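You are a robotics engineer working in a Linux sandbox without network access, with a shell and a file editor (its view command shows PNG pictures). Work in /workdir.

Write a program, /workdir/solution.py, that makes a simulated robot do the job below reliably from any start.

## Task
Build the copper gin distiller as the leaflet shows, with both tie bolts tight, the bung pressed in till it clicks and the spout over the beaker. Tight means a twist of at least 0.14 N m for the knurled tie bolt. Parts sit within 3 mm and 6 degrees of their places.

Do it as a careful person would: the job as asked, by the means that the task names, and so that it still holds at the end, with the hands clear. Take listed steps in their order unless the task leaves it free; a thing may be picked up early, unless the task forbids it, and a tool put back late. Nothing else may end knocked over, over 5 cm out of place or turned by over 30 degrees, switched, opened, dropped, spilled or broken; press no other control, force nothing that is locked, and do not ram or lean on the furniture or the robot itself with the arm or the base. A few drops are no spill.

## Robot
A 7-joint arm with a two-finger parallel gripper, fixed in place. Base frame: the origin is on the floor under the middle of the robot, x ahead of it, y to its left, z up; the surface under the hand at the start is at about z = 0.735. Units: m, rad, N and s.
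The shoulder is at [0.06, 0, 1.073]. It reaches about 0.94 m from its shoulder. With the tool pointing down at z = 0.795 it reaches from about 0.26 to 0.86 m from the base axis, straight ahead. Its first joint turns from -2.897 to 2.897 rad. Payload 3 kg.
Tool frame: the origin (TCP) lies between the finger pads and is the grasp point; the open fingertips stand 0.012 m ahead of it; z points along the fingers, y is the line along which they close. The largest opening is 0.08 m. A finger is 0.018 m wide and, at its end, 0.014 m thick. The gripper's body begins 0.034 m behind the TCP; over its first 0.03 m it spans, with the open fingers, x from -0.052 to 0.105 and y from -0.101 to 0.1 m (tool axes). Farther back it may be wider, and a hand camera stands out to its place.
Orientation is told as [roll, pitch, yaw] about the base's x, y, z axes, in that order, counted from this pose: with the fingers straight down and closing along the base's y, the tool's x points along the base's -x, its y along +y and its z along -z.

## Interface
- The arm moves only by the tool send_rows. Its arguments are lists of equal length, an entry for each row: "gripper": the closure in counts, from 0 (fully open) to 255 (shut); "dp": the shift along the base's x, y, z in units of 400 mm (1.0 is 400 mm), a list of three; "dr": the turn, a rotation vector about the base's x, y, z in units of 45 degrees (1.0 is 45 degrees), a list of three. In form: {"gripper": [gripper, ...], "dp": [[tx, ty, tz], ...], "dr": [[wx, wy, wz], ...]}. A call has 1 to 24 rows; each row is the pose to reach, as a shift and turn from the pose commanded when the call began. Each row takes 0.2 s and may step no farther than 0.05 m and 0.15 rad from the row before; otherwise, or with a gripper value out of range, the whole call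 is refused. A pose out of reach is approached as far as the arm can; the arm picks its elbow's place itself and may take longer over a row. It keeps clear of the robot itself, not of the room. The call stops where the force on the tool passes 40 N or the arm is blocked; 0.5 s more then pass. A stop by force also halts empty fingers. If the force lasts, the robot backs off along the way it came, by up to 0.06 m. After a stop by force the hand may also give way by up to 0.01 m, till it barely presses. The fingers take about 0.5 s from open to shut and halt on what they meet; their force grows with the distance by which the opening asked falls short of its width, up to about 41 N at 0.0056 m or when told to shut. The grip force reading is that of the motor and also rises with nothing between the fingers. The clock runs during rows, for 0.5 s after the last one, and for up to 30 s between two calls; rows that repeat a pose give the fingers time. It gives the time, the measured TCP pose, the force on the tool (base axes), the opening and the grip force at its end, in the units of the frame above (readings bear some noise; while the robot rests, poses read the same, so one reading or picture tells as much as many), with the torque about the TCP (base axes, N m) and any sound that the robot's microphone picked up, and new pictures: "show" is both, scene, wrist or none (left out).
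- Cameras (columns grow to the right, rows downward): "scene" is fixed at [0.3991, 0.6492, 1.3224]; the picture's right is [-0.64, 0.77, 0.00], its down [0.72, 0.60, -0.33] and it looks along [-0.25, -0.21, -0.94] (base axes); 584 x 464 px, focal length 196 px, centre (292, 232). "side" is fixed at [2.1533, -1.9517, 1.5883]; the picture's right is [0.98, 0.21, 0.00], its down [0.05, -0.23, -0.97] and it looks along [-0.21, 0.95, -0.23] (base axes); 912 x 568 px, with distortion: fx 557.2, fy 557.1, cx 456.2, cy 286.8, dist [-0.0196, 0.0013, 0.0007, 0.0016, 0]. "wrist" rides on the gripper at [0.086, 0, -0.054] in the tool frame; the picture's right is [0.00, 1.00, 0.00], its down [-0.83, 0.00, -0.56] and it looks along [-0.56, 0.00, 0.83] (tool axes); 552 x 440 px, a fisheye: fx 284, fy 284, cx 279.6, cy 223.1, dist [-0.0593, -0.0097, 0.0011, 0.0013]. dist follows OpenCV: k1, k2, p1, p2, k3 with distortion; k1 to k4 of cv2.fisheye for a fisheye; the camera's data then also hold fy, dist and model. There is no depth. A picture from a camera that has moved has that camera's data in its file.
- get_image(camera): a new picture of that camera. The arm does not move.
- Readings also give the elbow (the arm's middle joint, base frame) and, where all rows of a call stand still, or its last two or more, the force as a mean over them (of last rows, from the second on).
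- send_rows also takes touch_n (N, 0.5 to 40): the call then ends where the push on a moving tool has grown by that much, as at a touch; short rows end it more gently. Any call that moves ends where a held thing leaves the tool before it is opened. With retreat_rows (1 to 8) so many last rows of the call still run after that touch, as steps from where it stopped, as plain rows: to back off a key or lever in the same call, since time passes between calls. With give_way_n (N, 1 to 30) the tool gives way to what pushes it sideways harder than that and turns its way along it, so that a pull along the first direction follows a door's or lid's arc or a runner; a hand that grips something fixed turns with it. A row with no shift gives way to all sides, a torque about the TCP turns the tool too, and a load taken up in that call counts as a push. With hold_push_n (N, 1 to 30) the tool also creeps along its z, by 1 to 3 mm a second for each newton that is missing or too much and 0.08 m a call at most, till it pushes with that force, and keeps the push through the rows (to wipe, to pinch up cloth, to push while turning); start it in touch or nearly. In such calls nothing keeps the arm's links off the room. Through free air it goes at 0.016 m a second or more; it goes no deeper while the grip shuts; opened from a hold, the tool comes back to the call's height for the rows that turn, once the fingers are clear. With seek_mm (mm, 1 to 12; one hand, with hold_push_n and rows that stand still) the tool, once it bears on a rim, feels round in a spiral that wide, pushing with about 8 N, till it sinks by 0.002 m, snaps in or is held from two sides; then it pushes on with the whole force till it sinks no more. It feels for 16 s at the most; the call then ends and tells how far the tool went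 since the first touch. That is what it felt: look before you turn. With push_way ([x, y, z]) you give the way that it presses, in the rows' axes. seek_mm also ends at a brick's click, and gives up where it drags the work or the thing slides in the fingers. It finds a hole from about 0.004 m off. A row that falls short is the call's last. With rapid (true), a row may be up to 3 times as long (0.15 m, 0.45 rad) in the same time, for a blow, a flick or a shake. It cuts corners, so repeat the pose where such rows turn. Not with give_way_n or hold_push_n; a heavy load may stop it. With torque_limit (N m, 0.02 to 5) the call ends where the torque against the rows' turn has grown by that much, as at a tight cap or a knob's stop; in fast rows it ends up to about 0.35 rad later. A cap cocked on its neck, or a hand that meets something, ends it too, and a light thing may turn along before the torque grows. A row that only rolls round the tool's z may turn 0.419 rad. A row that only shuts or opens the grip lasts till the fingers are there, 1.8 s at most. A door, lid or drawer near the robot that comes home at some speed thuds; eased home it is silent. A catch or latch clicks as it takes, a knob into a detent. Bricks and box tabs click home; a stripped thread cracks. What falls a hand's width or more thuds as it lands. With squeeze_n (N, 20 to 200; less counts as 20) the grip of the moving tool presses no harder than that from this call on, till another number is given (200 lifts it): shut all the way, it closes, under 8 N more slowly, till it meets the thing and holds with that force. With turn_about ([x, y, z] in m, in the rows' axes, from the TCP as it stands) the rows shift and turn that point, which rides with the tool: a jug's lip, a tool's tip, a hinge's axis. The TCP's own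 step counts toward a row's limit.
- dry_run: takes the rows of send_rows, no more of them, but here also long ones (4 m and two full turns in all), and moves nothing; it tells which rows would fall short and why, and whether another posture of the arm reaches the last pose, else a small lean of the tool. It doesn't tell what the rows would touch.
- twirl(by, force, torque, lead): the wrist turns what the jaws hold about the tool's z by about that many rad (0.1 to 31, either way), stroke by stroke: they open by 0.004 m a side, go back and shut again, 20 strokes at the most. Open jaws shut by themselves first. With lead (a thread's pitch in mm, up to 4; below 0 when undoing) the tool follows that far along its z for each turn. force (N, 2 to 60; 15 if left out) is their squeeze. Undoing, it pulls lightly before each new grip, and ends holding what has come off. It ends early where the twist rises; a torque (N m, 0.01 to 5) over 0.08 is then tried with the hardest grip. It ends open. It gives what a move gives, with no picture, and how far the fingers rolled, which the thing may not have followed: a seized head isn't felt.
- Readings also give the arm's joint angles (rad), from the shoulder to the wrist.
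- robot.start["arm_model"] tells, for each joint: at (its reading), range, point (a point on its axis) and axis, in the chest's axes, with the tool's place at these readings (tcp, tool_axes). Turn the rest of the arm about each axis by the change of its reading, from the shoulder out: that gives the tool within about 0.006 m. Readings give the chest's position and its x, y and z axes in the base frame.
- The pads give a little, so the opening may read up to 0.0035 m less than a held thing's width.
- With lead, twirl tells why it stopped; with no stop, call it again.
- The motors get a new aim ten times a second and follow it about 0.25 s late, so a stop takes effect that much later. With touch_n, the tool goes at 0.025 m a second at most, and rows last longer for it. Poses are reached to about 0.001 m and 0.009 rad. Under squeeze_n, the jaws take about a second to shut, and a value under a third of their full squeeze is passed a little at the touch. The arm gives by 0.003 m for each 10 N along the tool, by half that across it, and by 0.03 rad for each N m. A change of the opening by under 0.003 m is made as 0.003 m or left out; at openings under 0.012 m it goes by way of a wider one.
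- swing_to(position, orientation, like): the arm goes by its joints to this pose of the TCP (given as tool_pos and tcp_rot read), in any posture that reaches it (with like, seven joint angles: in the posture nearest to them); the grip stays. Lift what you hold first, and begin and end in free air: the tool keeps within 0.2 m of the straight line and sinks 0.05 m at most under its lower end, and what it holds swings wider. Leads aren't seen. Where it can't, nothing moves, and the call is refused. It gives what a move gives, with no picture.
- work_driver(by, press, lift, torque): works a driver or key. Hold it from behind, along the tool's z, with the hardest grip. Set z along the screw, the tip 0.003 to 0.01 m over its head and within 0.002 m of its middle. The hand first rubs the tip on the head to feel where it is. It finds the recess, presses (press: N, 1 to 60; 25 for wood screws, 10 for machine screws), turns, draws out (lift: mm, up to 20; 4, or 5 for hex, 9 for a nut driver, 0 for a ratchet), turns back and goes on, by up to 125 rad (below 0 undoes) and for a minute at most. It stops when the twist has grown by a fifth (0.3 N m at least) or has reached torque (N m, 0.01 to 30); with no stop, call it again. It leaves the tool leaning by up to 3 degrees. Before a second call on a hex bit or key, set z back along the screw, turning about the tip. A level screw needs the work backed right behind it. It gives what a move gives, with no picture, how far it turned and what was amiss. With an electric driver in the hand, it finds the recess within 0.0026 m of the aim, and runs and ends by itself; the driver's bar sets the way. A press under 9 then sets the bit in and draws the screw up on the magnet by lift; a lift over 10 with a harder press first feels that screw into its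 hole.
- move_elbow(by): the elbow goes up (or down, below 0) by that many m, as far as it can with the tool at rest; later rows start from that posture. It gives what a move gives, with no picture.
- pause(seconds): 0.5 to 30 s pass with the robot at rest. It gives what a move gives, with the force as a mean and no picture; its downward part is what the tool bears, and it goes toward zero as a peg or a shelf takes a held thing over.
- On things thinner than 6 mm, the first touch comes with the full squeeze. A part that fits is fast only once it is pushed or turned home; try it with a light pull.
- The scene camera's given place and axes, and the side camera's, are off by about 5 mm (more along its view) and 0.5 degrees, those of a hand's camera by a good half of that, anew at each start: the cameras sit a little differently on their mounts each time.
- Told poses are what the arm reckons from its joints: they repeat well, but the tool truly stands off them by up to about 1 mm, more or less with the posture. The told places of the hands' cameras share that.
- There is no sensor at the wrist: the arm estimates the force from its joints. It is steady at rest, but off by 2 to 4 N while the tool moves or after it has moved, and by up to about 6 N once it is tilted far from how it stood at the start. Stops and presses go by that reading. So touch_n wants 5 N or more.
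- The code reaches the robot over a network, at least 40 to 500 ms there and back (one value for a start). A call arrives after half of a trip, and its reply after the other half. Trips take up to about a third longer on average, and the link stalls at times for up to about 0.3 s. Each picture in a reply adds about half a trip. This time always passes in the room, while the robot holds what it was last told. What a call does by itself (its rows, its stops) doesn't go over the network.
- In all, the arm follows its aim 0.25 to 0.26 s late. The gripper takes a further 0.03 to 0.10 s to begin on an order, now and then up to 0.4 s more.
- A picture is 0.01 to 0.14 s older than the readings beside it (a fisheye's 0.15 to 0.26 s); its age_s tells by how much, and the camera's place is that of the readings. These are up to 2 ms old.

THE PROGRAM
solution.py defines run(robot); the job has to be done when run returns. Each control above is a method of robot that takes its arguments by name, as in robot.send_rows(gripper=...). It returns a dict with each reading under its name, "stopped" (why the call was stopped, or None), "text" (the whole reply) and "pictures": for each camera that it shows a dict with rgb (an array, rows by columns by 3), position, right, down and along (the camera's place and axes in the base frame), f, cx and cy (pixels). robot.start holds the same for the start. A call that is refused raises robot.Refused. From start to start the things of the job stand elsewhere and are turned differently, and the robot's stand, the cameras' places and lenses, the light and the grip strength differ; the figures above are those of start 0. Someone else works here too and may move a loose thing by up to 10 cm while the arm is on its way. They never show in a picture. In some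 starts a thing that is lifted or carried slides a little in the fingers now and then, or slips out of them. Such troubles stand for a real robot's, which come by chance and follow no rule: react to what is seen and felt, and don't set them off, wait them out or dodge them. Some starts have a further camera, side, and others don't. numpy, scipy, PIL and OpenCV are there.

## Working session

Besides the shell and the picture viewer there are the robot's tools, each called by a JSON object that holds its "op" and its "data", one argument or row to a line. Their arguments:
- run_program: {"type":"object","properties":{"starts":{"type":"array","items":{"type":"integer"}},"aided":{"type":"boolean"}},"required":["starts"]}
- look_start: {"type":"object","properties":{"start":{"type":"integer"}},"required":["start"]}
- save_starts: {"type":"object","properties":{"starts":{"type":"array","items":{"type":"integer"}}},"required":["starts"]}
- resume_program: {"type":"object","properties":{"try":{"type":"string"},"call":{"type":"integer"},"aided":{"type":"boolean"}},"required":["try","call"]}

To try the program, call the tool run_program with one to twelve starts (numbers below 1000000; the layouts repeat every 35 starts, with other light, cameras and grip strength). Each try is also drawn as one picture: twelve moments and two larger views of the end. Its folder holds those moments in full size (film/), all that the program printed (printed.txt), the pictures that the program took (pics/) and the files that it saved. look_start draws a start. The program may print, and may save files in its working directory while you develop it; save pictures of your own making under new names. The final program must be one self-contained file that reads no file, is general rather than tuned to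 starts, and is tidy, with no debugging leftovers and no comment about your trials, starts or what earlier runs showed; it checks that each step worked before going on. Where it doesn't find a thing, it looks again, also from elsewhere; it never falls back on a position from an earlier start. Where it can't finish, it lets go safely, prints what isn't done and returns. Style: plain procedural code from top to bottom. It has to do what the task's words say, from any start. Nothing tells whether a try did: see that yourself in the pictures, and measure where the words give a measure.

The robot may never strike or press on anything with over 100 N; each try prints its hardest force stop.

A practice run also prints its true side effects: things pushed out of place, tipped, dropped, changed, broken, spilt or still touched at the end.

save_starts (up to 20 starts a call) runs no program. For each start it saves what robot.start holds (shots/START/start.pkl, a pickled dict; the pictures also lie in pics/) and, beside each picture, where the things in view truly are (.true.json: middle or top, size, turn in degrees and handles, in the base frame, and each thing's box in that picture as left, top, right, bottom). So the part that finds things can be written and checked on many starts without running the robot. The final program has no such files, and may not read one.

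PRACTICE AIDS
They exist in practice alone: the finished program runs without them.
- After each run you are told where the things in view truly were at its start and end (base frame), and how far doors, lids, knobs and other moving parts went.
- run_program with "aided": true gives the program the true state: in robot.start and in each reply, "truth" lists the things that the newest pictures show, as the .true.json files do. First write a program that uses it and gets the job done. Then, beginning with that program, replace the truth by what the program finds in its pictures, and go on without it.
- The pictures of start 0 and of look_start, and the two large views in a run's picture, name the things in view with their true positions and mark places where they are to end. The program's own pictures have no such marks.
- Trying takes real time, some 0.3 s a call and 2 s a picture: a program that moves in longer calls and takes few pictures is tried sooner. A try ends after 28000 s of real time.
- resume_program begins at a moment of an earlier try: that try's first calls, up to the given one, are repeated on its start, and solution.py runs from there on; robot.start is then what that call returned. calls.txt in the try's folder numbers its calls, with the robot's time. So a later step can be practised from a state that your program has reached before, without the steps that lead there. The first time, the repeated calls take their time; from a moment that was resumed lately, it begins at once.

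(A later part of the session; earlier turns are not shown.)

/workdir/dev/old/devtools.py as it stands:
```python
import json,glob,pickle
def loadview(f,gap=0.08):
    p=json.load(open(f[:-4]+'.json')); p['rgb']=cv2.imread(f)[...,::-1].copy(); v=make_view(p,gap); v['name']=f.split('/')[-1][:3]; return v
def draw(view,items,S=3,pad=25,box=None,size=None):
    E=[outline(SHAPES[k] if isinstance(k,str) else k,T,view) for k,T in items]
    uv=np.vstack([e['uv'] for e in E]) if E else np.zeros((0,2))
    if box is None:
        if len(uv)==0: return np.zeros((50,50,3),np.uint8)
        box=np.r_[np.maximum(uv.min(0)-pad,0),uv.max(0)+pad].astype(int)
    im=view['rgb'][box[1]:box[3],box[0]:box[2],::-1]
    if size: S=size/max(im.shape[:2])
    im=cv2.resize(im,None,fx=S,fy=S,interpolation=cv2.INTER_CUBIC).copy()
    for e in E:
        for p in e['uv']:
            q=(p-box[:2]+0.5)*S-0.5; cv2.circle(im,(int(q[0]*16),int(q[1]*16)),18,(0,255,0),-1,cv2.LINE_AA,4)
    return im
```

```bash
cd /workdir/dev && cat m1_arm.py m2_plan.py
```

```text
# ---------------------------------------------------------------- the arm

ARM = {}


def learn_arm(start):
    model = start['arm_model']
    chest = pose(start['chest position'], np.array(start['chest axes']).T)
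    tool = pose(model['tcp'], Rotation.from_matrix(np.array(model['tool_axes']).T).as_matrix())
    ARM.update(at=np.array(model['at']), limits=np.array(model['range']), tool=chest @ tool,
               points=carry(chest, model['point']), axes=unit(model['axis']) @ chest[:3, :3].T)


def arm_frames(q):
    """For rows of joint angles: the tool's poses, and the points and axes of the joints."""
    spins = turn((ARM['axes'] * (q - ARM['at'])[..., None]).reshape(-1, 3)).reshape(-1, 7, 3, 3)
    T = np.tile(np.eye(4), (len(q), 1, 1))
    points, axes = np.zeros((2, len(q), 7, 3))
    for i, point in enumerate(ARM['points']):
        points[:, i], axes[:, i] = T[:, :3, :3] @ point + T[:, :3, 3], T[:, :3, :3] @ ARM['axes'][i]
        T[:, :3, :3] = T[:, :3, :3] @ spins[:, i]
        T[:, :3, 3] = points[:, i] - T[:, :3, :3] @ point
    return T @ ARM['tool'], points, axes


def postures(goals, near=None):
    """Elbow-up joint angles for tool poses, and how awkward each is (infinite where it is out of reach)."""
    goals = np.asarray(goals)
    bearing = np.arctan2(goals[:, 1, 3], goals[:, 0, 3] - ARM['points'][0, 0])
    roll = wrap(bearing - np.arctan2(-goals[:, 0, 1], goals[:, 1, 1]) + 0.785) - 0.785
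    q = np.tile([0, 0.3, 0.05, 2.0, 0, 0.9, 0], (len(goals), 1))
    q[:, 0], q[:, 6] = bearing, roll
    if near is not None:
        q[:] = near
    rest, stiff = q * (near is not None), np.array([0, 0, 0.006, 0, 0.001, 0, 0])
    low, high = ARM['limits'][:, 0] + [0.1, 0.1, 0.1, 0.4, 0.1, 0.1, 0.1], ARM['limits'][:, 1] - 0.06
    for _ in range(40):
        tools, points, axes = arm_frames(q)
        twist = Rotation.from_matrix(goals[:, :3, :3] @ tools[:, :3, :3].transpose(0, 2, 1)).as_rotvec()
        miss = np.hstack([goals[:, :3, 3] - tools[:, :3, 3], 0.3 * twist])
        J = np.concatenate([np.cross(axes, tools[:, None, :3, 3] - points), 0.3 * axes], 2)
        excess = np.clip(q, low, high) - q
        damping = 3e-4 + stiff ** 2 + (excess != 0)
        pull = (J @ miss[..., None])[..., 0] + stiff ** 2 * (rest - q) + excess
        step = np.linalg.solve(J @ J.transpose(0, 2, 1) + damping[:, None] * np.eye(7), pull[..., None])[..., 0]
        q += step / np.maximum(1, np.abs(step).max(1, keepdims=True) / 0.35)
    cramped = np.maximum(0, 0.2 - np.minimum(q - low, high - q))
    awkward = 1.5 * q[:, 2] ** 2 + 0.3 * q[:, 4] ** 2 + 12 * (cramped ** 2).sum(1)
    return q, np.where(np.linalg.norm(miss, axis=1) < 0.001, awkward, np.inf)


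def note(reply):
    rotation = Rotation.from_euler('xyz', reply['tcp_rot']).as_matrix() @ DOWNWARD
    STATE.update(tool=pose(reply['tool_pos'], rotation), gap=reply['finger_gap'], q=np.array(reply['joint angles']))
    return reply


def counts(opening):
    return int(np.clip(round(255 * (1 - opening / 0.08)), 0, 255))


def follow(robot, path, **options):
    """Take the tool through a row of poses; the last reply tells whether something stopped it."""
    for poses in np.array_split(path, (len(path) + 19) // 20):
        shifts = poses[:, :3, 3] - STATE['tool'][:3, 3]
        twists = Rotation.from_matrix(poses[:, :3, :3] @ STATE['tool'][:3, :3].T).as_rotvec()
        reply = note(robot.send_rows(gripper=[STATE['grip']] * len(poses), dp=(shifts / 0.4).tolist(),
                                     dr=(twists / (np.pi / 4)).tolist(), **options))
        if reply['stopped'] or 'out of reach' in reply['text']:
            return {**reply, 'stopped': reply['stopped'] or 'out of reach'}
    return reply


def move(robot, goal, stride=0.04, rest=0, **options):
    """Take the tool straight to the goal, by rows of that stride, and let it rest there for some more."""
    start = STATE['tool']
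    shift, twist = goal[:3, 3] - start[:3, 3], Rotation.from_matrix(goal[:3, :3] @ start[:3, :3].T).as_rotvec()
    rows = int(max(np.linalg.norm(shift) / stride, np.linalg.norm(twist) / min(0.13, 15 * stride))) + 1
    shares = np.minimum(1, np.arange(1, rows + rest + 1) / rows)[:, None]
    return follow(robot, pose(start[:3, 3] + shares * shift, turn(shares * twist) @ start[:3, :3]), **options)


def set_jaws(robot, opening, rows=1, **options):
    STATE['grip'] = counts(opening)
    return note(robot.send_rows(gripper=[STATE['grip']] * rows, dp=[[0, 0, 0]] * rows, dr=[[0, 0, 0]] * rows, **options))


def swing(robot, goal, q):
    angles = Rotation.from_matrix(goal[:3, :3] @ DOWNWARD).as_euler('xyz')
    return note(robot.swing_to(position=goal[:3, 3].tolist(), orientation=angles.tolist(), like=q.tolist()))


def snap(robot):
    return make_view(robot.get_image(camera='wrist')['pictures']['wrist'], STATE['gap'])


def leaning(yaw, lean):
    """The tool's axes when it is turned by yaw and leans about its closing line, the fingers away from the camera."""
    return turn_z(yaw) @ turn([0.0, -lean, 0.0]) @ DOWNWARD


# ---------------------------------------------------------------- keeping clear

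HAND = np.array([[(-0.032, -0.104, -0.126), (0.032, 0.104, -0.034)], [(-0.052, -0.025, -0.085), (0.106, 0.025, -0.036)],
                 [(-0.07, -0.07, -0.2), (0.07, 0.07, -0.105)]])
FINGER = np.array([[(-0.01, 0, -0.012), (0.01, 0.0145, 0.012)], [(-0.0105, 0, -0.024), (0.0105, 0.022, -0.008)],
                   [(-0.0105, 0, -0.036), (0.0105, 0.028, -0.02)]])
MARGIN = 0.025


def thin(points, cell):
    points = points[np.argsort(-points[:, 2])]
    return points[np.unique(np.floor(points / cell).astype(int) @ [1, 2000, 4000000], return_index=True)[1]]


def cloud(things):
    return np.vstack([carry(thing['T'], SHAPES[thing['kind']]['hull']) for thing in things])


def others(*left_out):
    return [thing for thing in THINGS if not any(thing is other for other in left_out)]


def box_distance(boxes, tools, points):
    """For each tool pose, the distance from boxes in its axes (and their mirror images) to the nearest point."""
    out = np.ones(len(tools))
    for some in np.array_split(np.arange(len(tools)), len(tools) * len(points) // 200000 + 1):
        local = (tools[some, :3, :3].transpose(0, 2, 1) @ (points.T - tools[some, :3, 3:])).astype(np.float32)
        local[:, 1] = np.abs(local[:, 1])
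        for low, high in boxes[..., None].astype(np.float32):
            beyond = np.maximum(np.maximum(low - local, local - high), 0)
            out[some] = np.minimum(out[some], np.sqrt((beyond * beyond).sum(1).min(1, initial=1)))
    return out


def height_over_ground(tools, points):
    points = (tools[:, :3, :3] @ points.T + tools[:, :3, 3:]).transpose(0, 2, 1)
    return (points[..., 2] - ground(points)).min(1)


def corners(boxes):
    points = np.vstack([lattice(*box.T) for box in boxes])
    return np.vstack([points, points * [1, -1, 1]])


def hand_room(tools, opening, points):
    """For tool poses: how far the fingers stay from the points and from the ground, and the hand from both."""
    fingers, centre = FINGER + [0, opening / 2, 0], tools[:, :3, 3].mean(0)
    far = np.linalg.norm(points - centre, axis=1) - np.linalg.norm(tools[:, :3, 3] - centre, axis=1).max()
    return (box_distance(fingers, tools, thin(points[far < 0.09], 0.003)), height_over_ground(tools, corners(fingers)),
            np.minimum(box_distance(HAND, tools, thin(points[far < 0.22], 0.007)), height_over_ground(tools, corners(HAND))))


def arm_room(q, tree):
    """For rows of joint angles: how far the forearm and the wrist stay from things and from the ground."""
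    joints = arm_frames(q)[1]
    balls = np.concatenate([np.linspace(joints[:, 3], joints[:, 5], 7, axis=1), joints[:, 6:]], 1)
    return np.minimum(tree.query(balls)[0], balls[..., 2] - STATE['mat'][2, 3]).min(1) - 0.085


def path_room(q, held=None):
    """The least room that arm, hand and a held thing have along rows of joint angles."""
    points, tools = thin(cloud(others(held)), 0.007), arm_frames(q)[0]
    tree = cKDTree(points)
    fingers, tips, hand = hand_room(tools, STATE['gap'], points)
    floor = 0.175 * bool({'bolt', 'condenser'} & set(missing()))
    room = [arm_room(q, tree), fingers, tips - floor, hand]
    if held:
        load = thin(carry(held['hold'], SHAPES[held['kind']]['hull']), 0.008)
        room += [height_over_ground(tools, load) - floor, tree.query((tools[:, :3, :3] @ load.T + tools[:, :3, 3:]).transpose(0, 2, 1))[0]]
    return min(distances.min() for distances in room)


def perches(T):
    """Poses above T, lowest first, each leaning its way in or out as far as the arm needs, with their joint angles."""
    outward = unit((T[:3, 3] - ARM['points'][0]) * [1, 1, 0])
    rises = np.arange(0, 0.42, 0.03)
    steps = np.multiply.outer(rises, UP + np.outer([0, 0.3, -0.3, 0.7, -0.7], outward))
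    goals = shifted(T, steps)
    q, awkward = postures(goals.reshape(-1, 4, 4))
    cost = awkward.reshape(len(rises), -1) + [0, 0.3, 0.3, 0.6, 0.6]
    return [(goals[i, k], q[5 * i + k]) for i, k in enumerate(cost.argmin(1)) if np.isfinite(cost[i, k])]


def travel(robot, goal, held=None):
    """Bring the tool to the goal, as low over the things in between as is safe. False if it did not get there."""
    ups, downs = [[perch for perch in perches(T) if path_room(perch[1][None], held) > MARGIN] for T in (STATE['tool'], goal)]
    routes = [(max(up[0][2, 3], down[0][2, 3]) + 0.4 * (up[0][2, 3] + down[0][2, 3]), up, down) for up in ups for down in downs]
    for _, (start, _), (_, q1) in sorted(routes, key=lambda route: route[0]):
        q = np.linspace(postures(start[None], STATE['q'])[0][0], q1, 400)
        tools = arm_frames(q)[0]
        strides = np.maximum(np.linalg.norm(np.diff(tools[:, :3, 3], axis=0), axis=1) / 0.038,
                             np.linalg.norm(np.diff(tools[:, :3, :3], axis=0), axis=(1, 2)) / 0.17)
        rows = np.r_[np.flatnonzero(np.diff(np.cumsum(strides).astype(int))), -1]
        if path_room(q[rows[::-3]], held) > MARGIN and path_room(np.linspace(q[0], q1, 2 * len(rows) + 1), held) > MARGIN:
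            break
    else:
        return False
    if start[2, 3] > STATE['tool'][2, 3] + 0.005 and move(robot, start)['stopped']:
        return False
    if follow(robot, tools[rows])['stopped']:
        return False
    if np.abs(STATE['q'] - q1).max() > 0.35:
        report('drift', np.round(STATE['q'] - q1, 2).tolist())
        note(robot.move_elbow(by=0.1))
        report('drift after', np.round(STATE['q'] - q1, 2).tolist())
    return not move(robot, goal, 0.025, 2)['stopped']


# ---------------------------------------------------------------- choosing a grip

GRIPS = dict(beaker=(42, (34, 43)), thermometer=(30, (23, 26)), bung=(22.8, (13.5,)), plate=(10.5, (15,)),
             cap=(22, (2.5, 5)), glass=(55, (10, 18)), chamber=(58, (20, 28)), basket=(44, (19,)), head=(20.6, (32.5,)),
             bolt=(22, (154.5,)), condenser=(20.6, (161,)), pipe=(11.8, (42,)))
SIDES, SPARE, STANDOFF = 24, 0.011, 0.07


def width_of(kind):
    return GRIPS[kind][0] / 1000


def backed(tools, distance):
    return shifted(tools, -distance * tools[..., :3, 2])


def grip_on(tips, lean, yaw):
    """The tool in a part's axes: astride its axis, leaning, with the fingertips' lowest corner at the given height."""
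    R = leaning(yaw, lean)
    lowest = (lattice([-0.01, 0.01], [0], [-0.009, 0.012]) @ R[2]).min()
    pad = R @ [-0.004 * np.clip(2 * R[2, 0], -1, 1), 0, 0.006]
    return pose([-pad[0], -pad[1], tips - lowest], R)


def strain(tools, clear_of, opening, points):
    """What speaks against tool poses: little room there or on the way in, and an awkward arm."""
    cost = np.zeros(len(tools))
    for share in (0, 0.3, 0.65):
        live = np.flatnonzero(np.isfinite(cost))
        if len(live):
            fingers, tips, hand = hand_room(shifted(tools[live], share * clear_of[live]), opening, points)
            tight = 4 * ramp(fingers, 0.009, 0) ** 2 + 4 * ramp(hand, 0.022, 0) ** 2 + 2 * ramp(tips, 0.002, 0) ** 2
            cost[live] = np.maximum(cost[live], np.where((fingers > 0.0005) & (tips > 0.0005) & (hand > 0.004), tight, np.inf))
    for share in (0, 1):
        live = np.flatnonzero(np.isfinite(cost))
        if len(live):
            q, awkward = postures(shifted(tools[live], share * clear_of[live]))
            cost[live] += 0.5 * awkward + np.where(arm_room(q, cKDTree(thin(points, 0.01))) > 0.005, 0, np.inf)
    return cost


def choose_grip(thing, seat):
    """The best grip for taking a thing from where it is to its seat, as (cost, tool in the thing's axes)."""
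    kind, T = thing['kind'], thing['T']
    ways = [(tips / 1000, lean) for tips in GRIPS[kind][1] for lean in np.radians(np.arange(-60, 61, 10))]
    grips = np.array([[grip_on(tips, lean, yaw) for yaw in np.arange(SIDES) * 2 * np.pi / SIDES] for tips, lean in ways])
    cost = np.array([[1.5 * lean ** 2 + 15 * (tips - ways[0][0])] * SIDES for tips, lean in ways])
    cost[box_distance(HAND, grips.reshape(-1, 4, 4), thin(SHAPES[kind]['hull'], 0.004)).reshape(cost.shape) < 0.006] = np.inf
    if kind == 'pipe':
        cost[:, np.arange(SIDES) % (SIDES // 2) > 0] = np.inf
    points, opening = cloud(others(thing)), width_of(kind) + SPARE
    live = np.isfinite(cost)
    taking, giving = np.full((2, *cost.shape), np.inf)
    picks, places = T @ grips[live], seat @ grips[live]
    taking[live] = strain(picks, -STANDOFF * picks[:, :3, 2], opening, points)
    giving[live] = strain(places, np.tile(0.05 * UP, (len(places), 1)), opening - 0.003, points)
    turns = range(0, SIDES, 1 if kind in ROUND else SIDES if kind == 'condenser' else SIDES // 2)
    cost += taking + np.min([np.roll(giving, k, 1) for k in turns], 0)
    best = np.unravel_index(cost.argmin(), cost.shape)
    return cost[best], grips[best]
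```

```bash
cd /workdir/dev && cat m3_look.py m4_job.py dbg.py
```

```text
# ---------------------------------------------------------------- looking round

KIT = dict(condenser=(1, 0.3), pipe=(1, 0.3), bolt=(2, 0.28), head=(1, 0.28), chamber=(1, 0.36), plate=(3, 0.3),
           glass=(3, 0.22), bung=(1, 0.3), cap=(3, 0.22), thermometer=(1, 0.33), basket=(1, 0.38), beaker=(1, 0.26))


def add(kind, T, **notes):
    THINGS.append(dict(kind=kind, T=T, **notes))
    return THINGS[-1]


def look_from(robot, goals, dislike=0):
    """A picture from the handiest of some tool poses, as a list of one view or none."""
    q, cost = postures(goals)
    cost = cost + dislike + 0.1 * np.abs(q - STATE['q']).max(1)
    roomy = (k for k in np.argsort(cost) if np.isfinite(cost[k]) and path_room(q[k:k + 1]) > 0.027)
    for _, k in zip(range(3), roomy):
        if travel(robot, goals[k]):
            return [snap(robot)]
    return []


def look_at(robot, point, distance, yaw, lean):
    """A picture with the point near its middle, taken about so far off and with the tool about so turned."""
    ways = lattice([0, 0.03, 0.06, 0.1, 0.15], np.arange(-3, 3.1, 0.5), [0, -0.2, 0.2, -0.4, 0.4])
    R = np.array([leaning(yaw + a, lean + b) for _, a, b in ways])
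    eyes = point - (distance + ways[:, :1]) * (R @ MOUNT[:3, :3] @ unit([0, -0.15, 1]))
    return look_from(robot, pose(eyes - R @ MOUNT[:3, 3], R), ways ** 2 @ [150, 2, 6])


def bearing_of(point):
    return np.arctan2(point[1], point[0] - ARM['points'][0, 0])


def sweep(robot, flip=0):
    """Pictures along the whole mat, by turns from its front and from its back."""
    views, ways = [], lattice([0, 0.04, 0.08], np.arange(-0.6, 0.61, 0.2), np.arange(-0.8, 0.1, 0.1))
    R = np.array([leaning(heading(STATE['mat']) + np.pi / 2 + a, lean) for _, a, lean in ways])
    for k in range(8):
        y, lean = ((-0.19, -0.2), (-0.03, -0.45))[(k + flip) % 2]
        eyes = carry(STATE['mat'], [0.48 - 0.12 * k, y, 0.33]) + ways[:, :1] * UP
        views += look_from(robot, pose(eyes - R @ MOUNT[:3, 3], R), (ways - [0, 0, lean]) ** 2 @ [150, 1, 6])
    return views


def survey(robot):
    """Find the base, calibrate the hand camera on it, and find the scenery and the parts. Gives the base, or None."""
    move(robot, pose([*STATE['tool'][:2, 3], 1.13], STATE['tool'][:3, :3]))
    views = []
    for radius in (0.42, 0.52):
        for a in np.array([0.95, 0, -0.95]) * np.copysign(1, STATE['q'][0]):
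            goal = pose(ARM['points'][0] * [1, 1, 0] + [radius * np.cos(a), radius * np.sin(a), 1.13], leaning(a, -0.15))
            swing(robot, goal, postures(goal[None])[0][0])
            views.append(snap(robot))
        score, STATE['mat'] = find_base(views, TABLE + MAT_HEIGHT)
        if score > 0.15:
            break
    else:
        return None
    base, leaflet = add('base', STATE['mat']), add('leaflet', find_scenery('leaflet', views, np.arange(-0.5, 0.51, 0.08))[1])
    centre, close = carry(base['T'], [0.03, 0, 0.08]), []
    for yaw, lean in ((3.0, -0.25), (1.5, 0), (0, -0.5), (0, 0.15), (-1.5, -0.3)):
        close += look_at(robot, centre, 0.22, bearing_of(centre) + yaw, lean)
    STATE['mat'] = base['T'] = calibrate(base['T'], close)
    for yaw in (-0.6, 0.6):
        close += look_at(robot, carry(base['T'], [0.43, 0.05, 0.1]), 0.25, heading(base['T']) + np.pi / 2 + yaw, -0.1)
    close += sweep(robot)
    STATE['mat'] = base['T'] = fit('base', STATE['mat'], views + close, (0.01, 0.01, 0.01, 0, 0, 0.05), (3, 3) + (2,) * 8, lens=True)
    balance_white(views + close)
    leaflet['T'] = fit('leaflet', leaflet['T'], views + close, (0.01, 0.01, 0, 0, 0, 0.1), (8, 6, 4, 3, 2))
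    add('holders', STATE['mat'])
    for kind in ('bin', 'box'):
        score, T = find_scenery(kind, views + close, [0])
        if score > 0.26:
            add(kind, T)
    take_stock(close)
    return base


def missing():
    return [kind for kind, (count, _) in KIT.items() for _ in range(count - sum(thing['kind'] == kind for thing in THINGS))]


def stand_up(kind, T, views):
    """A part on level ground stands exactly upright, unless the views clearly show it tilted."""
    centre, R = middle(kind, T), turn_between(T[:3, 2], UP) @ T[:3, :3]
    upright = pose(centre - R @ SHAPES[kind]['middle'], R)
    foot = ground(carry(upright, SHAPES[kind]['hull'][SHAPES[kind]['hull'][:, 2] < 0.002]))
    if kind == 'bolt' or T[2, 2] < 0.95 or np.ptp(foot) > 0 or abs(upright[2, 3] - foot[0]) > 0.003:
        return T
    poses = shifted(upright, lattice(*[np.arange(-0.004, 0.0041, 0.001)] * 2, [foot[0] - upright[2, 3]]))
    upright = poses[rate(kind, poses, views, 0.0007, 120).argmax()]
    upright = fit(kind, upright, views, (0.003, 0.003, 0.0007, 0, 0, 0.05 * (kind not in ROUND)), (3, 2, 2))
    return upright if judge(kind, upright, views) > 0.8 * judge(kind, T, views) else T


def screens_for(thing):
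    return [(other['kind'], other['T']) for other in others(thing) if other['kind'] in ('base', 'holders') or other.get('placed')]


def take_stock(views):
    """Add to the known things the missing parts that the views show."""
    def accept(score, T):
        centre = middle(kind, T)
        apart = all(np.linalg.norm(centre - middle(kind, thing['T'])) > 0.018 for thing in THINGS if thing['kind'] == kind)
        if score > KIT[kind][1] and kind in missing() and apart:
            add(kind, stand_up(kind, T, nearest(views, centre)), views=nearest(views, centre), score=score)
    for kind in dict.fromkeys(missing()):
        for view in views:
            cover(view, [thing for thing in THINGS if thing['kind'] != 'holders'])
        for spot in HOLDERS.get(kind, ()):
            poses = STATE['mat'] @ pose(spot, tilts(1, 2))
            near = nearest(views, middle(kind, poses[0]))
            T = poses[rate(kind, poses, near, 0.001, 232).argmax()]
            T = fit(kind, T, near, freedom_of(kind, T), (3, 2, 2, 2), screens_for(None))
            accept(1.2 * judge(kind, T, near), T)
        if kind in missing():
            spins = np.radians(np.arange(0, 360, 45) if kind in ('head', 'condenser') else [0])
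            for score, T in search(kind, views, STATE['mat'][:3, :3] @ turn_z(spins), KIT[kind][0] + 3):
                accept(score, T)


def confirm(thing, view):
    """Whether a loose part is still where it was; if so, the view sharpens its pose."""
    kind = thing['kind']
    T = fit(kind, thing['T'], [view], freedom_of(kind, thing['T'], 0.002, 0.06), (6, 4, 3, 2, 2), screens_for(thing))
    thing['score'] = judge(kind, T, [view])
    if thing['score'] < 0.7 * KIT[kind][1] or np.linalg.norm(middle(kind, T) - middle(kind, thing['T'])) > 0.005:
        return False
    thing['views'] = [view] + thing['views'][:3]
    T = fit(kind, T, thing['views'], freedom_of(kind, T), (3, 2, 2, 2), screens_for(thing))
    thing['T'] = stand_up(kind, T, thing['views'])
    return True


def look_again(robot, lost):
    """Forget where a part was, and look for it round that place."""
    THINGS[:] = others(lost)
    centre, views = middle(lost['kind'], lost['T']), []
    centre[2] = STATE['mat'][2, 3]
    for yaw, lean in ((0, -0.4), (1.2, -0.1), (-1.2, -0.1)):
        views += look_at(robot, centre, 0.3, bearing_of(centre) + yaw, lean)
        if len(views) > 1:
            take_stock(views)
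        if not missing():
            return


# ---------------------------------------------------------------- taking and placing

SQUEEZE = 30


def centred(kind, hold):
    """A part's pose in the tool's axes once the pads have closed on it."""
    point, line = ([0, 0, 0.0515], hold[:3, 0]) if kind == 'pipe' else (inverse(hold)[:3, 3] * UP, hold[:3, 2])
    R = turn_between(line, line * [1, 0, 1]) @ hold[:3, :3]
    return pose(carry(hold, point) * [1, 0, 1] - R @ point, R)


def holds(kind):
    return abs(STATE['gap'] - width_of(kind) + 0.0005) < 0.0035


def take(robot, thing, grip):
    """Pick a part up; False if it is no longer there or the fingers missed it."""
    kind = thing['kind']
    set_jaws(robot, width_of(kind) + SPARE)
    assert travel(robot, backed(thing['T'] @ grip, STANDOFF))
    if not confirm(thing, snap(robot)):
        return False
    move(robot, backed(thing['T'] @ grip, 0.03), 0.02)
    blocked = move(robot, thing['T'] @ grip, 0.005, 1, touch_n=8)['stopped']
    if not blocked and confirm(thing, snap(robot)):
        if np.linalg.norm((thing['T'] @ grip - STATE['tool'])[:3, 3]) > 0.0008:
            move(robot, thing['T'] @ grip, 0.002, 1)
        hold = centred(kind, inverse(STATE['tool']) @ thing['T'])
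        set_jaws(robot, 0, 2, squeeze_n=SQUEEZE)
        way = UP if kind in ('bolt', 'pipe') else -STATE['tool'][:3, 2]
        if holds(kind) and not move(robot, shifted(STATE['tool'], (0.06 if kind == 'bolt' else 0.025) * way), 0.008)['stopped']:
            thing['hold'] = hold
            return True
        set_jaws(robot, width_of(kind) + SPARE)
    move(robot, backed(STATE['tool'], STANDOFF), 0.02)
    return False


def gauge_hold(thing, view):
    """Measure how the part sits in the fingers."""
    kind, tool = thing['kind'], STATE['tool']
    T = tool @ thing['hold']
    lever = middle(kind, T) - tool[:3, 3]
    moves = np.block([[tool[:3, :3], np.cross(tool[:3, :3].T, lever).T], [np.zeros((3, 3)), tool[:3, :3]]])
    spin = np.r_[np.cross(T[:3, 2], middle(kind, T) - T[:3, 3]), T[:3, 2]] * 0.03 * (kind in ('head', 'condenser'))
    firm = np.c_[moves * [0.0005, 0.0004, 0.0005, 0.05 if kind == 'pipe' else 0.008, 0.015, 0.005], spin]
    T = fit(kind, T, [view], firm, (4, 3, 2, 2, 2))
    thing.update(T=T, hold=inverse(tool) @ T, score=judge(kind, T, [view]))


def built():
    return [thing for thing in THINGS if thing['kind'] == 'base' or thing.get('placed')]


def gauge_still(view, supports, held=None):
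    """Measure, from the arm's present posture, where the still is and where the parts are that take the next one."""
    def screens(thing):
        return [(other['kind'], other['T']) for other in built() + [held] if other and other is not thing]
    base = built()[0]
    change = fit('base', base['T'], [view], (0.001, 0.001, 0.0007, 0, 0, 0.001), (3, 2, 2), screens(base)) @ inverse(base['T'])
    for thing in built():
        thing['T'] = change @ thing['T']
    for thing in supports:
        if thing is not base:
            thing['T'] = fit(thing['kind'], thing['T'], [view], (0.0006, 0.0006, 0.0002, 0, 0, 0), (3, 2, 2), screens(thing))


def seat_of(step):
    """Where a step's part belongs, going by the latest pose of what takes it."""
    base, support = built()[0]['T'], step['on'][0]['T']
    place = support[:3, 3] + base[:3, :3] @ step['at'] / 1000
    if step['kind'] in ('plate', 'glass', 'chamber', 'head'):
        inward = (base[:3, 3] - place) * [1, 1, 0]
        place += inward * min(0.5, 0.0003 / (np.linalg.norm(inward) + 1e-9))
    return pose(place, base[:3, :3] @ turn_z(step.get('spin', 0)))


def put(robot, thing, step):
    kind, depth = thing['kind'], step['depth'] / 1000
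    spins = np.arange(0, 2 * np.pi, np.pi / 18 if kind in ROUND else 2 * np.pi if kind == 'condenser' else np.pi)
    step['spin'] = 0
    tools = seat_of(step) @ pose(rotation=turn_z(spins)) @ inverse(thing['hold'])
    cost = strain(tools, np.tile((depth + 0.025) * UP, (len(tools), 1)), width_of(kind) + 0.008, cloud(others(thing)))
    cost += 0.05 * np.abs(postures(tools)[0] - STATE['q']).max(1)
    step['spin'] = spins[cost.argmin()]

    def tool_at(height):
        return shifted(seat_of(step), height * UP) @ inverse(thing['hold'])
    if not travel(robot, tool_at(depth + 0.025), thing):
        return False
    for height in (0.005, 0.002):
        view = snap(robot)
        gauge_hold(thing, view)
        gauge_still(view, step['on'], thing)
        move(robot, tool_at(depth + height), 0.005, 1)
    for dx, dy in [(0, 0), (1, 0), (-1, 0), (0, 1), (0, -1), (1, 1), (-1, -1), (1, -1), (-1, 1)]:
        aside = np.array([dx, dy, 0]) * 0.0009
        if dx or dy:
            move(robot, shifted(tool_at(depth + 0.002), aside), 0.002, 1)
        move(robot, shifted(tool_at(-0.0015 if kind != 'basket' else 0), aside), 0.0015, touch_n=6)
        short = (STATE['tool'] @ thing['hold'] - seat_of(step))[2, 3]
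        report(kind, 'short', short)
        if short < (0.0105 if kind == 'bung' else min(0.5 * depth, 0.005)):
            break
    else:
        return False
    if kind == 'bung':
        set_jaws(robot, 0, 2, squeeze_n=200)
        move(robot, tool_at(-0.01), 0.001, touch_n=28)
        report('bung', (STATE['tool'] @ thing['hold'] - seat_of(step))[2, 3])
    thing.update(T=STATE['tool'] @ thing['hold'], placed=True)
    thing['T'] = pose([*thing['T'][:2, 3], seat_of(step)[2, 3] - 0.014 * (kind == 'basket')], seat_of(step)[:3, :3])
    set_jaws(robot, width_of(kind) + 0.008)
    move(robot, shifted(STATE['tool'], 0.04 * UP), 0.01, 1)
    view = snap(robot)
    gauge_still(view, [thing])
    report(kind, 'placed', judge(kind, thing['T'], [view]), thing)
    return True


def do_step(robot, kind, on, at, depth):
    step = dict(kind=kind, on=on, at=np.array(at, float), depth=depth)
    for _ in range(4):
        options = [(choose_grip(thing, seat_of(step)), thing) for thing in THINGS if thing['kind'] == kind and not thing.get('placed')]
        (cost, grip), thing = min(options, key=lambda option: option[0][0])
        if take(robot, thing, grip):
            if put(robot, thing, step):
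                return thing
            raise RuntimeError('put ' + kind)
        look_again(robot, thing)
    raise RuntimeError('take ' + kind)


def run(robot):
    learn_arm(robot.start)
    note(robot.start)
    STATE['grip'] = 0
    base = survey(robot)
    report('survey', missing())
    assert not missing()
    do_step(robot, 'beaker', [base], (*RING, 14), 4)
    do_step(robot, 'thermometer', [base], (*WELL, 78), 24)
    do_step(robot, 'bung', [base], (*PORT, 79.5), 12)
    top = base
    for _ in range(3):
        plate = do_step(robot, 'plate', [top], (0, 0, 84 if top is base else 24), 4)
        do_step(robot, 'cap', [plate], (0, 0, 13.3), 10.3)
        top = do_step(robot, 'glass', [plate], (0, 0, 9), 4.3)
    chamber = do_step(robot, 'chamber', [top], (0, 0, 24), 4)
    do_step(robot, 'basket', [chamber], (0, 0, 22.5), 17.5)
    head = do_step(robot, 'head', [chamber], (0, 0, 36), 4)


import pickle as _pk, time as _tm, traceback as _tb, sys as _sys
_LOG=open('log.txt','w'); _REC=[]; _N=[0,0.0]; _TR={}
def _say(*a): print(f'[{_N[0]} {_N[1]:.0f}s]',*a,file=_LOG,flush=True)
def _mm(v): return np.round(np.asarray(v)*1000,1).tolist()
def _slim(): return [{k:v for k,v in t.items() if k!='views'} for t in THINGS]
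def _inbase(T):
    E=inverse(built()[0]['T'])@T
    return f"{_mm(E[:3,3])} tilt {np.degrees(np.arccos(min(1,E[2,2]))):.1f}"
def report(*a):
    _say('REPORT',*[_inbase(x['T']) if isinstance(x,dict) else round(x,4) if isinstance(x,float) else x for x in a])
class _Robot:
    def __init__(s,r): s.r=r; s.start=r.start; s.Refused=r.Refused
    def __getattr__(s,name):
        def call(**k):
            try: r=getattr(s.r,name)(**k)
            except s.r.Refused as e: _say(name,'REFUSED',e); raise
            _N[0]+=1; _N[1]=r.get('t',_N[1])
            if 'truth' in r: _TR[_N[0]]=r['truth']
            opts={a:b for a,b in k.items() if a not in('by','gripper','dp','dr','position','orientation','like','camera')}
            if name!='get_image' and (opts or r.get('stopped') or 'reach' in r['text'] or r.get('sound')):
                extra={a:b for a,b in r.items() if a not in ('t','tool_pos','tcp_rot','ft_force','torque','finger_gap','finger_force','joint angles','elbow','text','pictures','truth','chest position','chest axes','mean force','stopped','stops so far',"joints allow a turn about the tool's z of") and b is not None and not a.startswith('stopped in')}
                _say('  ',name,opts,'F',np.round(r['ft_force'],1).tolist(),'M',np.round(r['torque'],2).tolist(),'gap',r['finger_gap'],extra or '',(r['stopped'] or '').split(';')[0][:110])
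            return r
        return call
def _wrap(name,after):
    f=globals()[name]
    def g(*a,**k):
        t0=_tm.process_time(); pre=_slim(); r=f(*a,**k); after(a,r,pre,_tm.process_time()-t0); return r
    globals()[name]=g
def _rec(tag,view): _REC.append(dict(tag=tag,call=view.get('call'),gap=view['gap'],things=_slim(),lens=STATE['lens'],balance=STATE['balance'],mat=STATE['mat'],tool=STATE['tool']))
def _old(pre,thing): return pre[[t is thing for t in THINGS].index(True)]
_wrap('snap',lambda a,r,pre,dt:r.update(call=_N[0]))
_wrap('confirm',lambda a,r,pre,dt:(_say('confirm',a[0]['kind'],r,round(a[0]['score'],2),'d',_mm(middle(a[0]['kind'],a[0]['T'])-middle(a[0]['kind'],_old(pre,a[0])['T'])),_inbase(a[0]['T'])),_rec('confirm '+a[0]['kind'],a[1])))
def _gh(a,r,pre,dt):
    o=_old(pre,a[0])['hold']; n=a[0]['hold']; k=a[0]['kind']
    _say('hold',k,round(a[0]['score'],2),'d',_mm(middle(k,n)-middle(k,o)),'rot',np.degrees(Rotation.from_matrix(n[:3,:3]@o[:3,:3].T).as_rotvec()).round(1).tolist())
_wrap('gauge_hold',_gh)
_wrap('gauge_still',lambda a,r,pre,dt:(_say('still d',_mm(THINGS[0]['T'][:3,3]-pre[0]['T'][:3,3]),*[t['kind']+' '+_inbase(t['T']) for t in a[1] if t['kind']!='base']),_rec('still',a[0])))
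_wrap('take_stock',lambda a,r,pre,dt:_say('stock',f'{dt:.0f}s',*[f"{t['kind']} {t['score']:.2f} {_inbase(t['T'])};" for t in THINGS[len(pre):]],'MISSING',missing()))
_wrap('choose_grip',lambda a,r,pre,dt:_say('grip',a[0]['kind'],f'{r[0]:.1f} lean {np.degrees(np.arcsin(-r[1][2,0])):.0f} {dt:.1f}s'))
_wrap('travel',lambda a,r,pre,dt:(not r or dt>3) and _say('travel',r,f'{dt:.1f}s'))
def _ck(a,r,pre,dt):
    _REC.append(dict(tag='state',call=_N[0],things=_slim(),state=dict(STATE),arm=ARM)); _say('DONE',a[1])
_wrap('do_step',_ck)
_wrap('survey',lambda a,r,pre,dt:_ck((0,'survey'),r,pre,dt))
_run=run
def run(robot):
    try: _run(_Robot(robot))
    except Exception: _say(*[l for l in _tb.format_exc().splitlines() if '^^' not in l and '~~' not in l and '_tm.' not in l and 'in g' not in l][-7:]); print(_tb.format_exc()[-60:])
    _say('END cpu',_tm.process_time())
    _pk.dump(dict(rec=_REC,truth=_TR),open('rec.pkl','wb'))
```

```bash
cd /workdir/dev; cat devtools.py env.py ed.py lg.sh refine.py; ls ../runs | tail -20; ls ..
```

```text
import json,glob,pickle,time
from mont import mont
np.set_printoptions(suppress=True,linewidth=170)
def loadview(f,gap=0.08):
    p=json.load(open(f[:-4]+'.json')); p['rgb']=cv2.imread(f)[...,::-1].copy(); v=make_view(p,gap); v['name']=f.split('/')[-1][:3]; v['raw']=p['rgb']; return v
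def draw(view,items,S=3,pad=25,box=None,size=None):
    E=[]
    for k,T in items:
        X=carry(T,outline(SHAPES[k],carry(inverse(T),camera(view)[:3,3]))[:,:3]); E.append(project(view,X[in_sight(view,X)]))
    uv=np.vstack(E) if E else np.zeros((0,2))
    if box is None:
        if len(uv)==0: return np.zeros((50,50,3),np.uint8)
        box=np.r_[np.maximum(uv.min(0)-pad,0),uv.max(0)+pad].astype(int)
    box=np.array(box)
    im=view['raw'][box[1]:box[3],box[0]:box[2],::-1]
    if size: S=size/max(im.shape[:2])
    im=cv2.resize(im,None,fx=S,fy=S,interpolation=cv2.INTER_CUBIC).copy()
    for p in uv:
        q=(p-box[:2]+0.5)*S-0.5; cv2.circle(im,(int(q[0]*16),int(q[1]*16)),14 if S>1.5 else 6,(0,255,0),-1,cv2.LINE_AA,4)
    return im
class Run:
    def __init__(s,name):
        s.dir=f'../runs/{name}'; d=pickle.load(open(s.dir+'/rec.pkl','rb')); s.rec=d['rec']; s.truth=d['truth']
        s.files=sorted(glob.glob(s.dir+'/pics/*_wrist.png'),key=lambda f:int(f.split('/')[-1].split('_')[0]))[1:]
        s.calls=[int(l.split()[0]) for l in open(s.dir+'/calls.txt') if 'get_image' in l]
        s.calls=s.calls[len(s.calls)-len(s.files):]
    def view(s,call,gap=0.08): 
        v=loadview(s.files[s.calls.index(call)],gap); v['call']=call; return v
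    def load(s,r):
        if 'state' in r: STATE.update(r['state']); ARM.update(r['arm'])
        else: STATE.update(lens=r['lens'],balance=r['balance'],mat=r['mat'],tool=r['tool'],gap=r['gap'])
        THINGS[:]=[dict(t) for t in r['things']]
        if 'state' not in r: return s.view(r['call'],r['gap'])
    def at(s,call): return s.load([r for r in s.rec if r['call']==call and 'state' not in r][-1])
import os
os.environ['OMP_NUM_THREADS']=os.environ['OPENBLAS_NUM_THREADS']='1'
MODS=[m for m in ('head.py','v1_shapes.py','v2_kit.py','v3_vision.py','v4_find.py','m1_arm.py','m2_plan.py','m3_look.py','m4_job.py') if os.path.exists(m)]
for m in MODS+['devtools.py','data.py']: exec(compile(open(m).read(),m,'exec'))
cv2.setNumThreads(1)
def sub(f,old,new,n=1):
    s=open(f).read()
    assert s.count(old)>=1,(f,old)
    assert n!=1 or s.count(old)==1,(f,'many',old)
    open(f,'w').write(s.replace(old,new))
def put(f,name,text):
    """replace top-level function name by text (or append)"""
    import re
    s=open(f).read(); m=re.search(rf'^def {name}\(',s,re.M)
    text=text.strip('\n')+'\n'
    if not m: s=s.rstrip('\n')+'\n\n\n'+text
    else:
        e=re.search(r'\n\n\n(?=\S)',s[m.start():])
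        s=s[:m.start()]+text+(s[m.start()+e.start()+1:] if e else '')
    open(f,'w').write(s)
def drop(f,name):
    import re
    s=open(f).read(); m=re.search(rf'^def {name}\(',s,re.M); e=re.search(r'\n\n\n(?=\S)',s[m.start():])
    open(f,'w').write(s[:m.start()]+s[m.start()+e.end():] if e else s[:m.start()].rstrip('\n')+'\n')
#!/bin/bash
# compact log: lg.sh run from to
grep -v "drift\|\] grip\|DONE\|squeeze_n\|'touch_n': 8} F.*[0-9]  $" /workdir/runs/$1/log.txt | awk -v a=${2:-0} -v b=${3:-99999} '{n=substr($1,2)+0; if(n>=a&&n<=b)print}' | sed -e 's/ [0-9]*s\]//; s/^\[//; s/send_rows //; s/REPORT //; s/, /,/g; s/: the force on the tool changed by as much as was asked//; s/ M \[[^]]*\]//; s/   */ /g' | cut -c1-${4:-150}
exec(open('env.py').read())
import sys
def instances(kind,runs):
    out=[]
    for name in runs:
        R=Run(name); R.load(R.rec[0]); SV=None
        recs=[r for r in R.rec if r['tag']=='confirm '+kind]
        for a,b in zip(recs,recs[1:]):
            if b['call']-a['call']>4: continue
            if SV is None: R.load(R.rec[0]); SV=[R.view(c) for c in R.calls[3:18]]
            va=R.load(a); vb=R.load(b)
            t=min([t for t in THINGS if t['kind']==kind],key=lambda t:np.linalg.norm(middle(kind,t['T'])-STATE['tool'][:3,3]))
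            first=min([u for u in R.rec[0]['things'] if u['kind']==kind],key=lambda u:np.linalg.norm(middle(kind,u['T'])-middle(kind,t['T'])))
            V=[va,vb]+(nearest(SV,middle(kind,t['T']))[:2] if np.linalg.norm(middle(kind,first['T'])-middle(kind,t['T']))<0.005 else [])
            out.append(dict(T=t['T'],views=V,lens=STATE['lens'],flat=t['T'][2,2]>0.9995 and kind!='bolt',screens=screens_for(t),mat=STATE['mat']))
    return out
def refine(kind,I,rounds=6,sigma=0.5):
    bodies=[(x,y,[list(p) for p in prof]) for x,y,prof in SHAPES[kind]['bodies']]; start=np.array([p[:2] for _,_,pr in bodies for p in pr],float)
    n=len(start); tot=np.zeros(2*n); rods=RODS.get(kind,())
    for it in range(rounds):
        cur=start+tot.reshape(-1,2); k=0; B=[]; seg=[]
        for x,y,pr in bodies:
            B.append((x,y,[(*cur[k+i],p[2]) for i,p in enumerate(pr)])); seg+=[(x,y,k+i,k+(i+1)%len(pr)) for i in range(len(pr))]; k+=len(pr)
        SHAPES[kind]=make_shape(B,rods,clear=SHAPES[kind]['clear'])
        H=np.eye(2*n)/sigma**2; g=-tot/sigma**2; ss=sw=0
        for ins in I:
            STATE.update(lens=ins['lens'],mat=ins['mat']); T=ins['T']
            if ins['flat']:
                T=pose([*T[:2,3],ground(T[None,:3,3])[0]],turn_between(T[:3,2],UP)@T[:3,:3]); M=np.diag([.003,.003,.0002,0,0,0.05*(kind not in ROUND)])
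            else: M=freedom_of(kind,T)
            T=ins['T']=fit(kind,T,ins['views'],M,(3,2,2),ins['screens'])
            A=[];b=[];W=[]
            for v in ins['views']:
                P,miss,rates,w=edge_misses(kind,T,v,3 if it<2 else 2,ins['screens'])
                if not len(P): continue
                Lp=carry(inverse(T),P)*1000; best=np.full(len(P),0.3); J=np.zeros((len(P),2*n))
                for x,y,i,j in seg:
                    rad=Lp[:,:2]-[x,y]; r=np.linalg.norm(rad,axis=1); rz=np.c_[r,Lp[:,2]]; d=cur[j]-cur[i]
                    s=np.clip((rz-cur[i])@d/(d@d),0,1); dist=np.linalg.norm(rz-cur[i]-s[:,None]*d,axis=1); m=dist<best; best[m]=dist[m]
                    dr=(rates*(np.c_[unit(rad),0*r]@T[:3,:3].T)).sum(1)/1000; dz=rates@T[:3,2]/1000
                    J[m]=0
                    for idx,wt in ((i,1-s),(j,s)): J[m,2*idx]=(dr*wt)[m]; J[m,2*idx+1]=(dz*wt)[m]
                A.append(np.c_[J,np.c_[rates,np.cross(P-middle(kind,T),rates)]@M]); b.append(miss); W.append(w)
            A=np.vstack(A);b=np.concatenate(b);W=np.concatenate(W)*0.4; N=(A.T*W)@A; r=(A.T*W)@b; N[2*n:,2*n:]+=np.eye(6)
            K=N[:2*n,2*n:]@np.linalg.inv(N[2*n:,2*n:]); H+=N[:2*n,:2*n]-K@N[2*n:,:2*n]; g+=r[:2*n]-K@r[2*n:]; ss+=(W*b*b).sum(); sw+=W.sum()
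        tot+=np.linalg.solve(H,g); tot[0::2][start[:,0]==0]=0
    sd=np.sqrt(np.diag(np.linalg.inv(H))).reshape(-1,2); cur=start+tot.reshape(-1,2)
    print(kind,len(I),'rms',round(np.sqrt(ss/sw),2),' '.join(f"({c[0]:.2f}{'?'*int(s[0]>.3)},{c[1]:.2f}{'?'*int(s[1]>.3)})" for c,s in zip(cur,sd)))
RODS=dict(condenser=bent([(0, -19, 41.5), (0, -47, 35.8), (0, -53, 27), (0, -53.5, 4)], 3.3, COPPER)+ [((0, 19, z), (0, 34, z), 2.8, BRASS) for z in (67, 125.5)])
if __name__=='__main__':
    runs=sys.argv[2].split(','); ims=[]
    for kind in sys.argv[3:]:
        I=instances(kind,runs); refine(kind,I)
        for ins in I[:1]+I[-1:]:
            STATE['lens']=ins['lens']; ims+=[draw(v,[(kind,ins['T'])],size=380,pad=10) for v in ins['views'][:2]]
    mont(ims,4,sys.argv[1])
008_start0
008_start1
008_start10
008_start11
008_start2
008_start3
008_start4
008_start5
008_start6
008_start7
008_start8
008_start9
009_start0
009_start3
010_start0
010_start3
010_start5
011_start0
011_start3
011_start5
dev
pics
runs
shots
solution.py
start0
```

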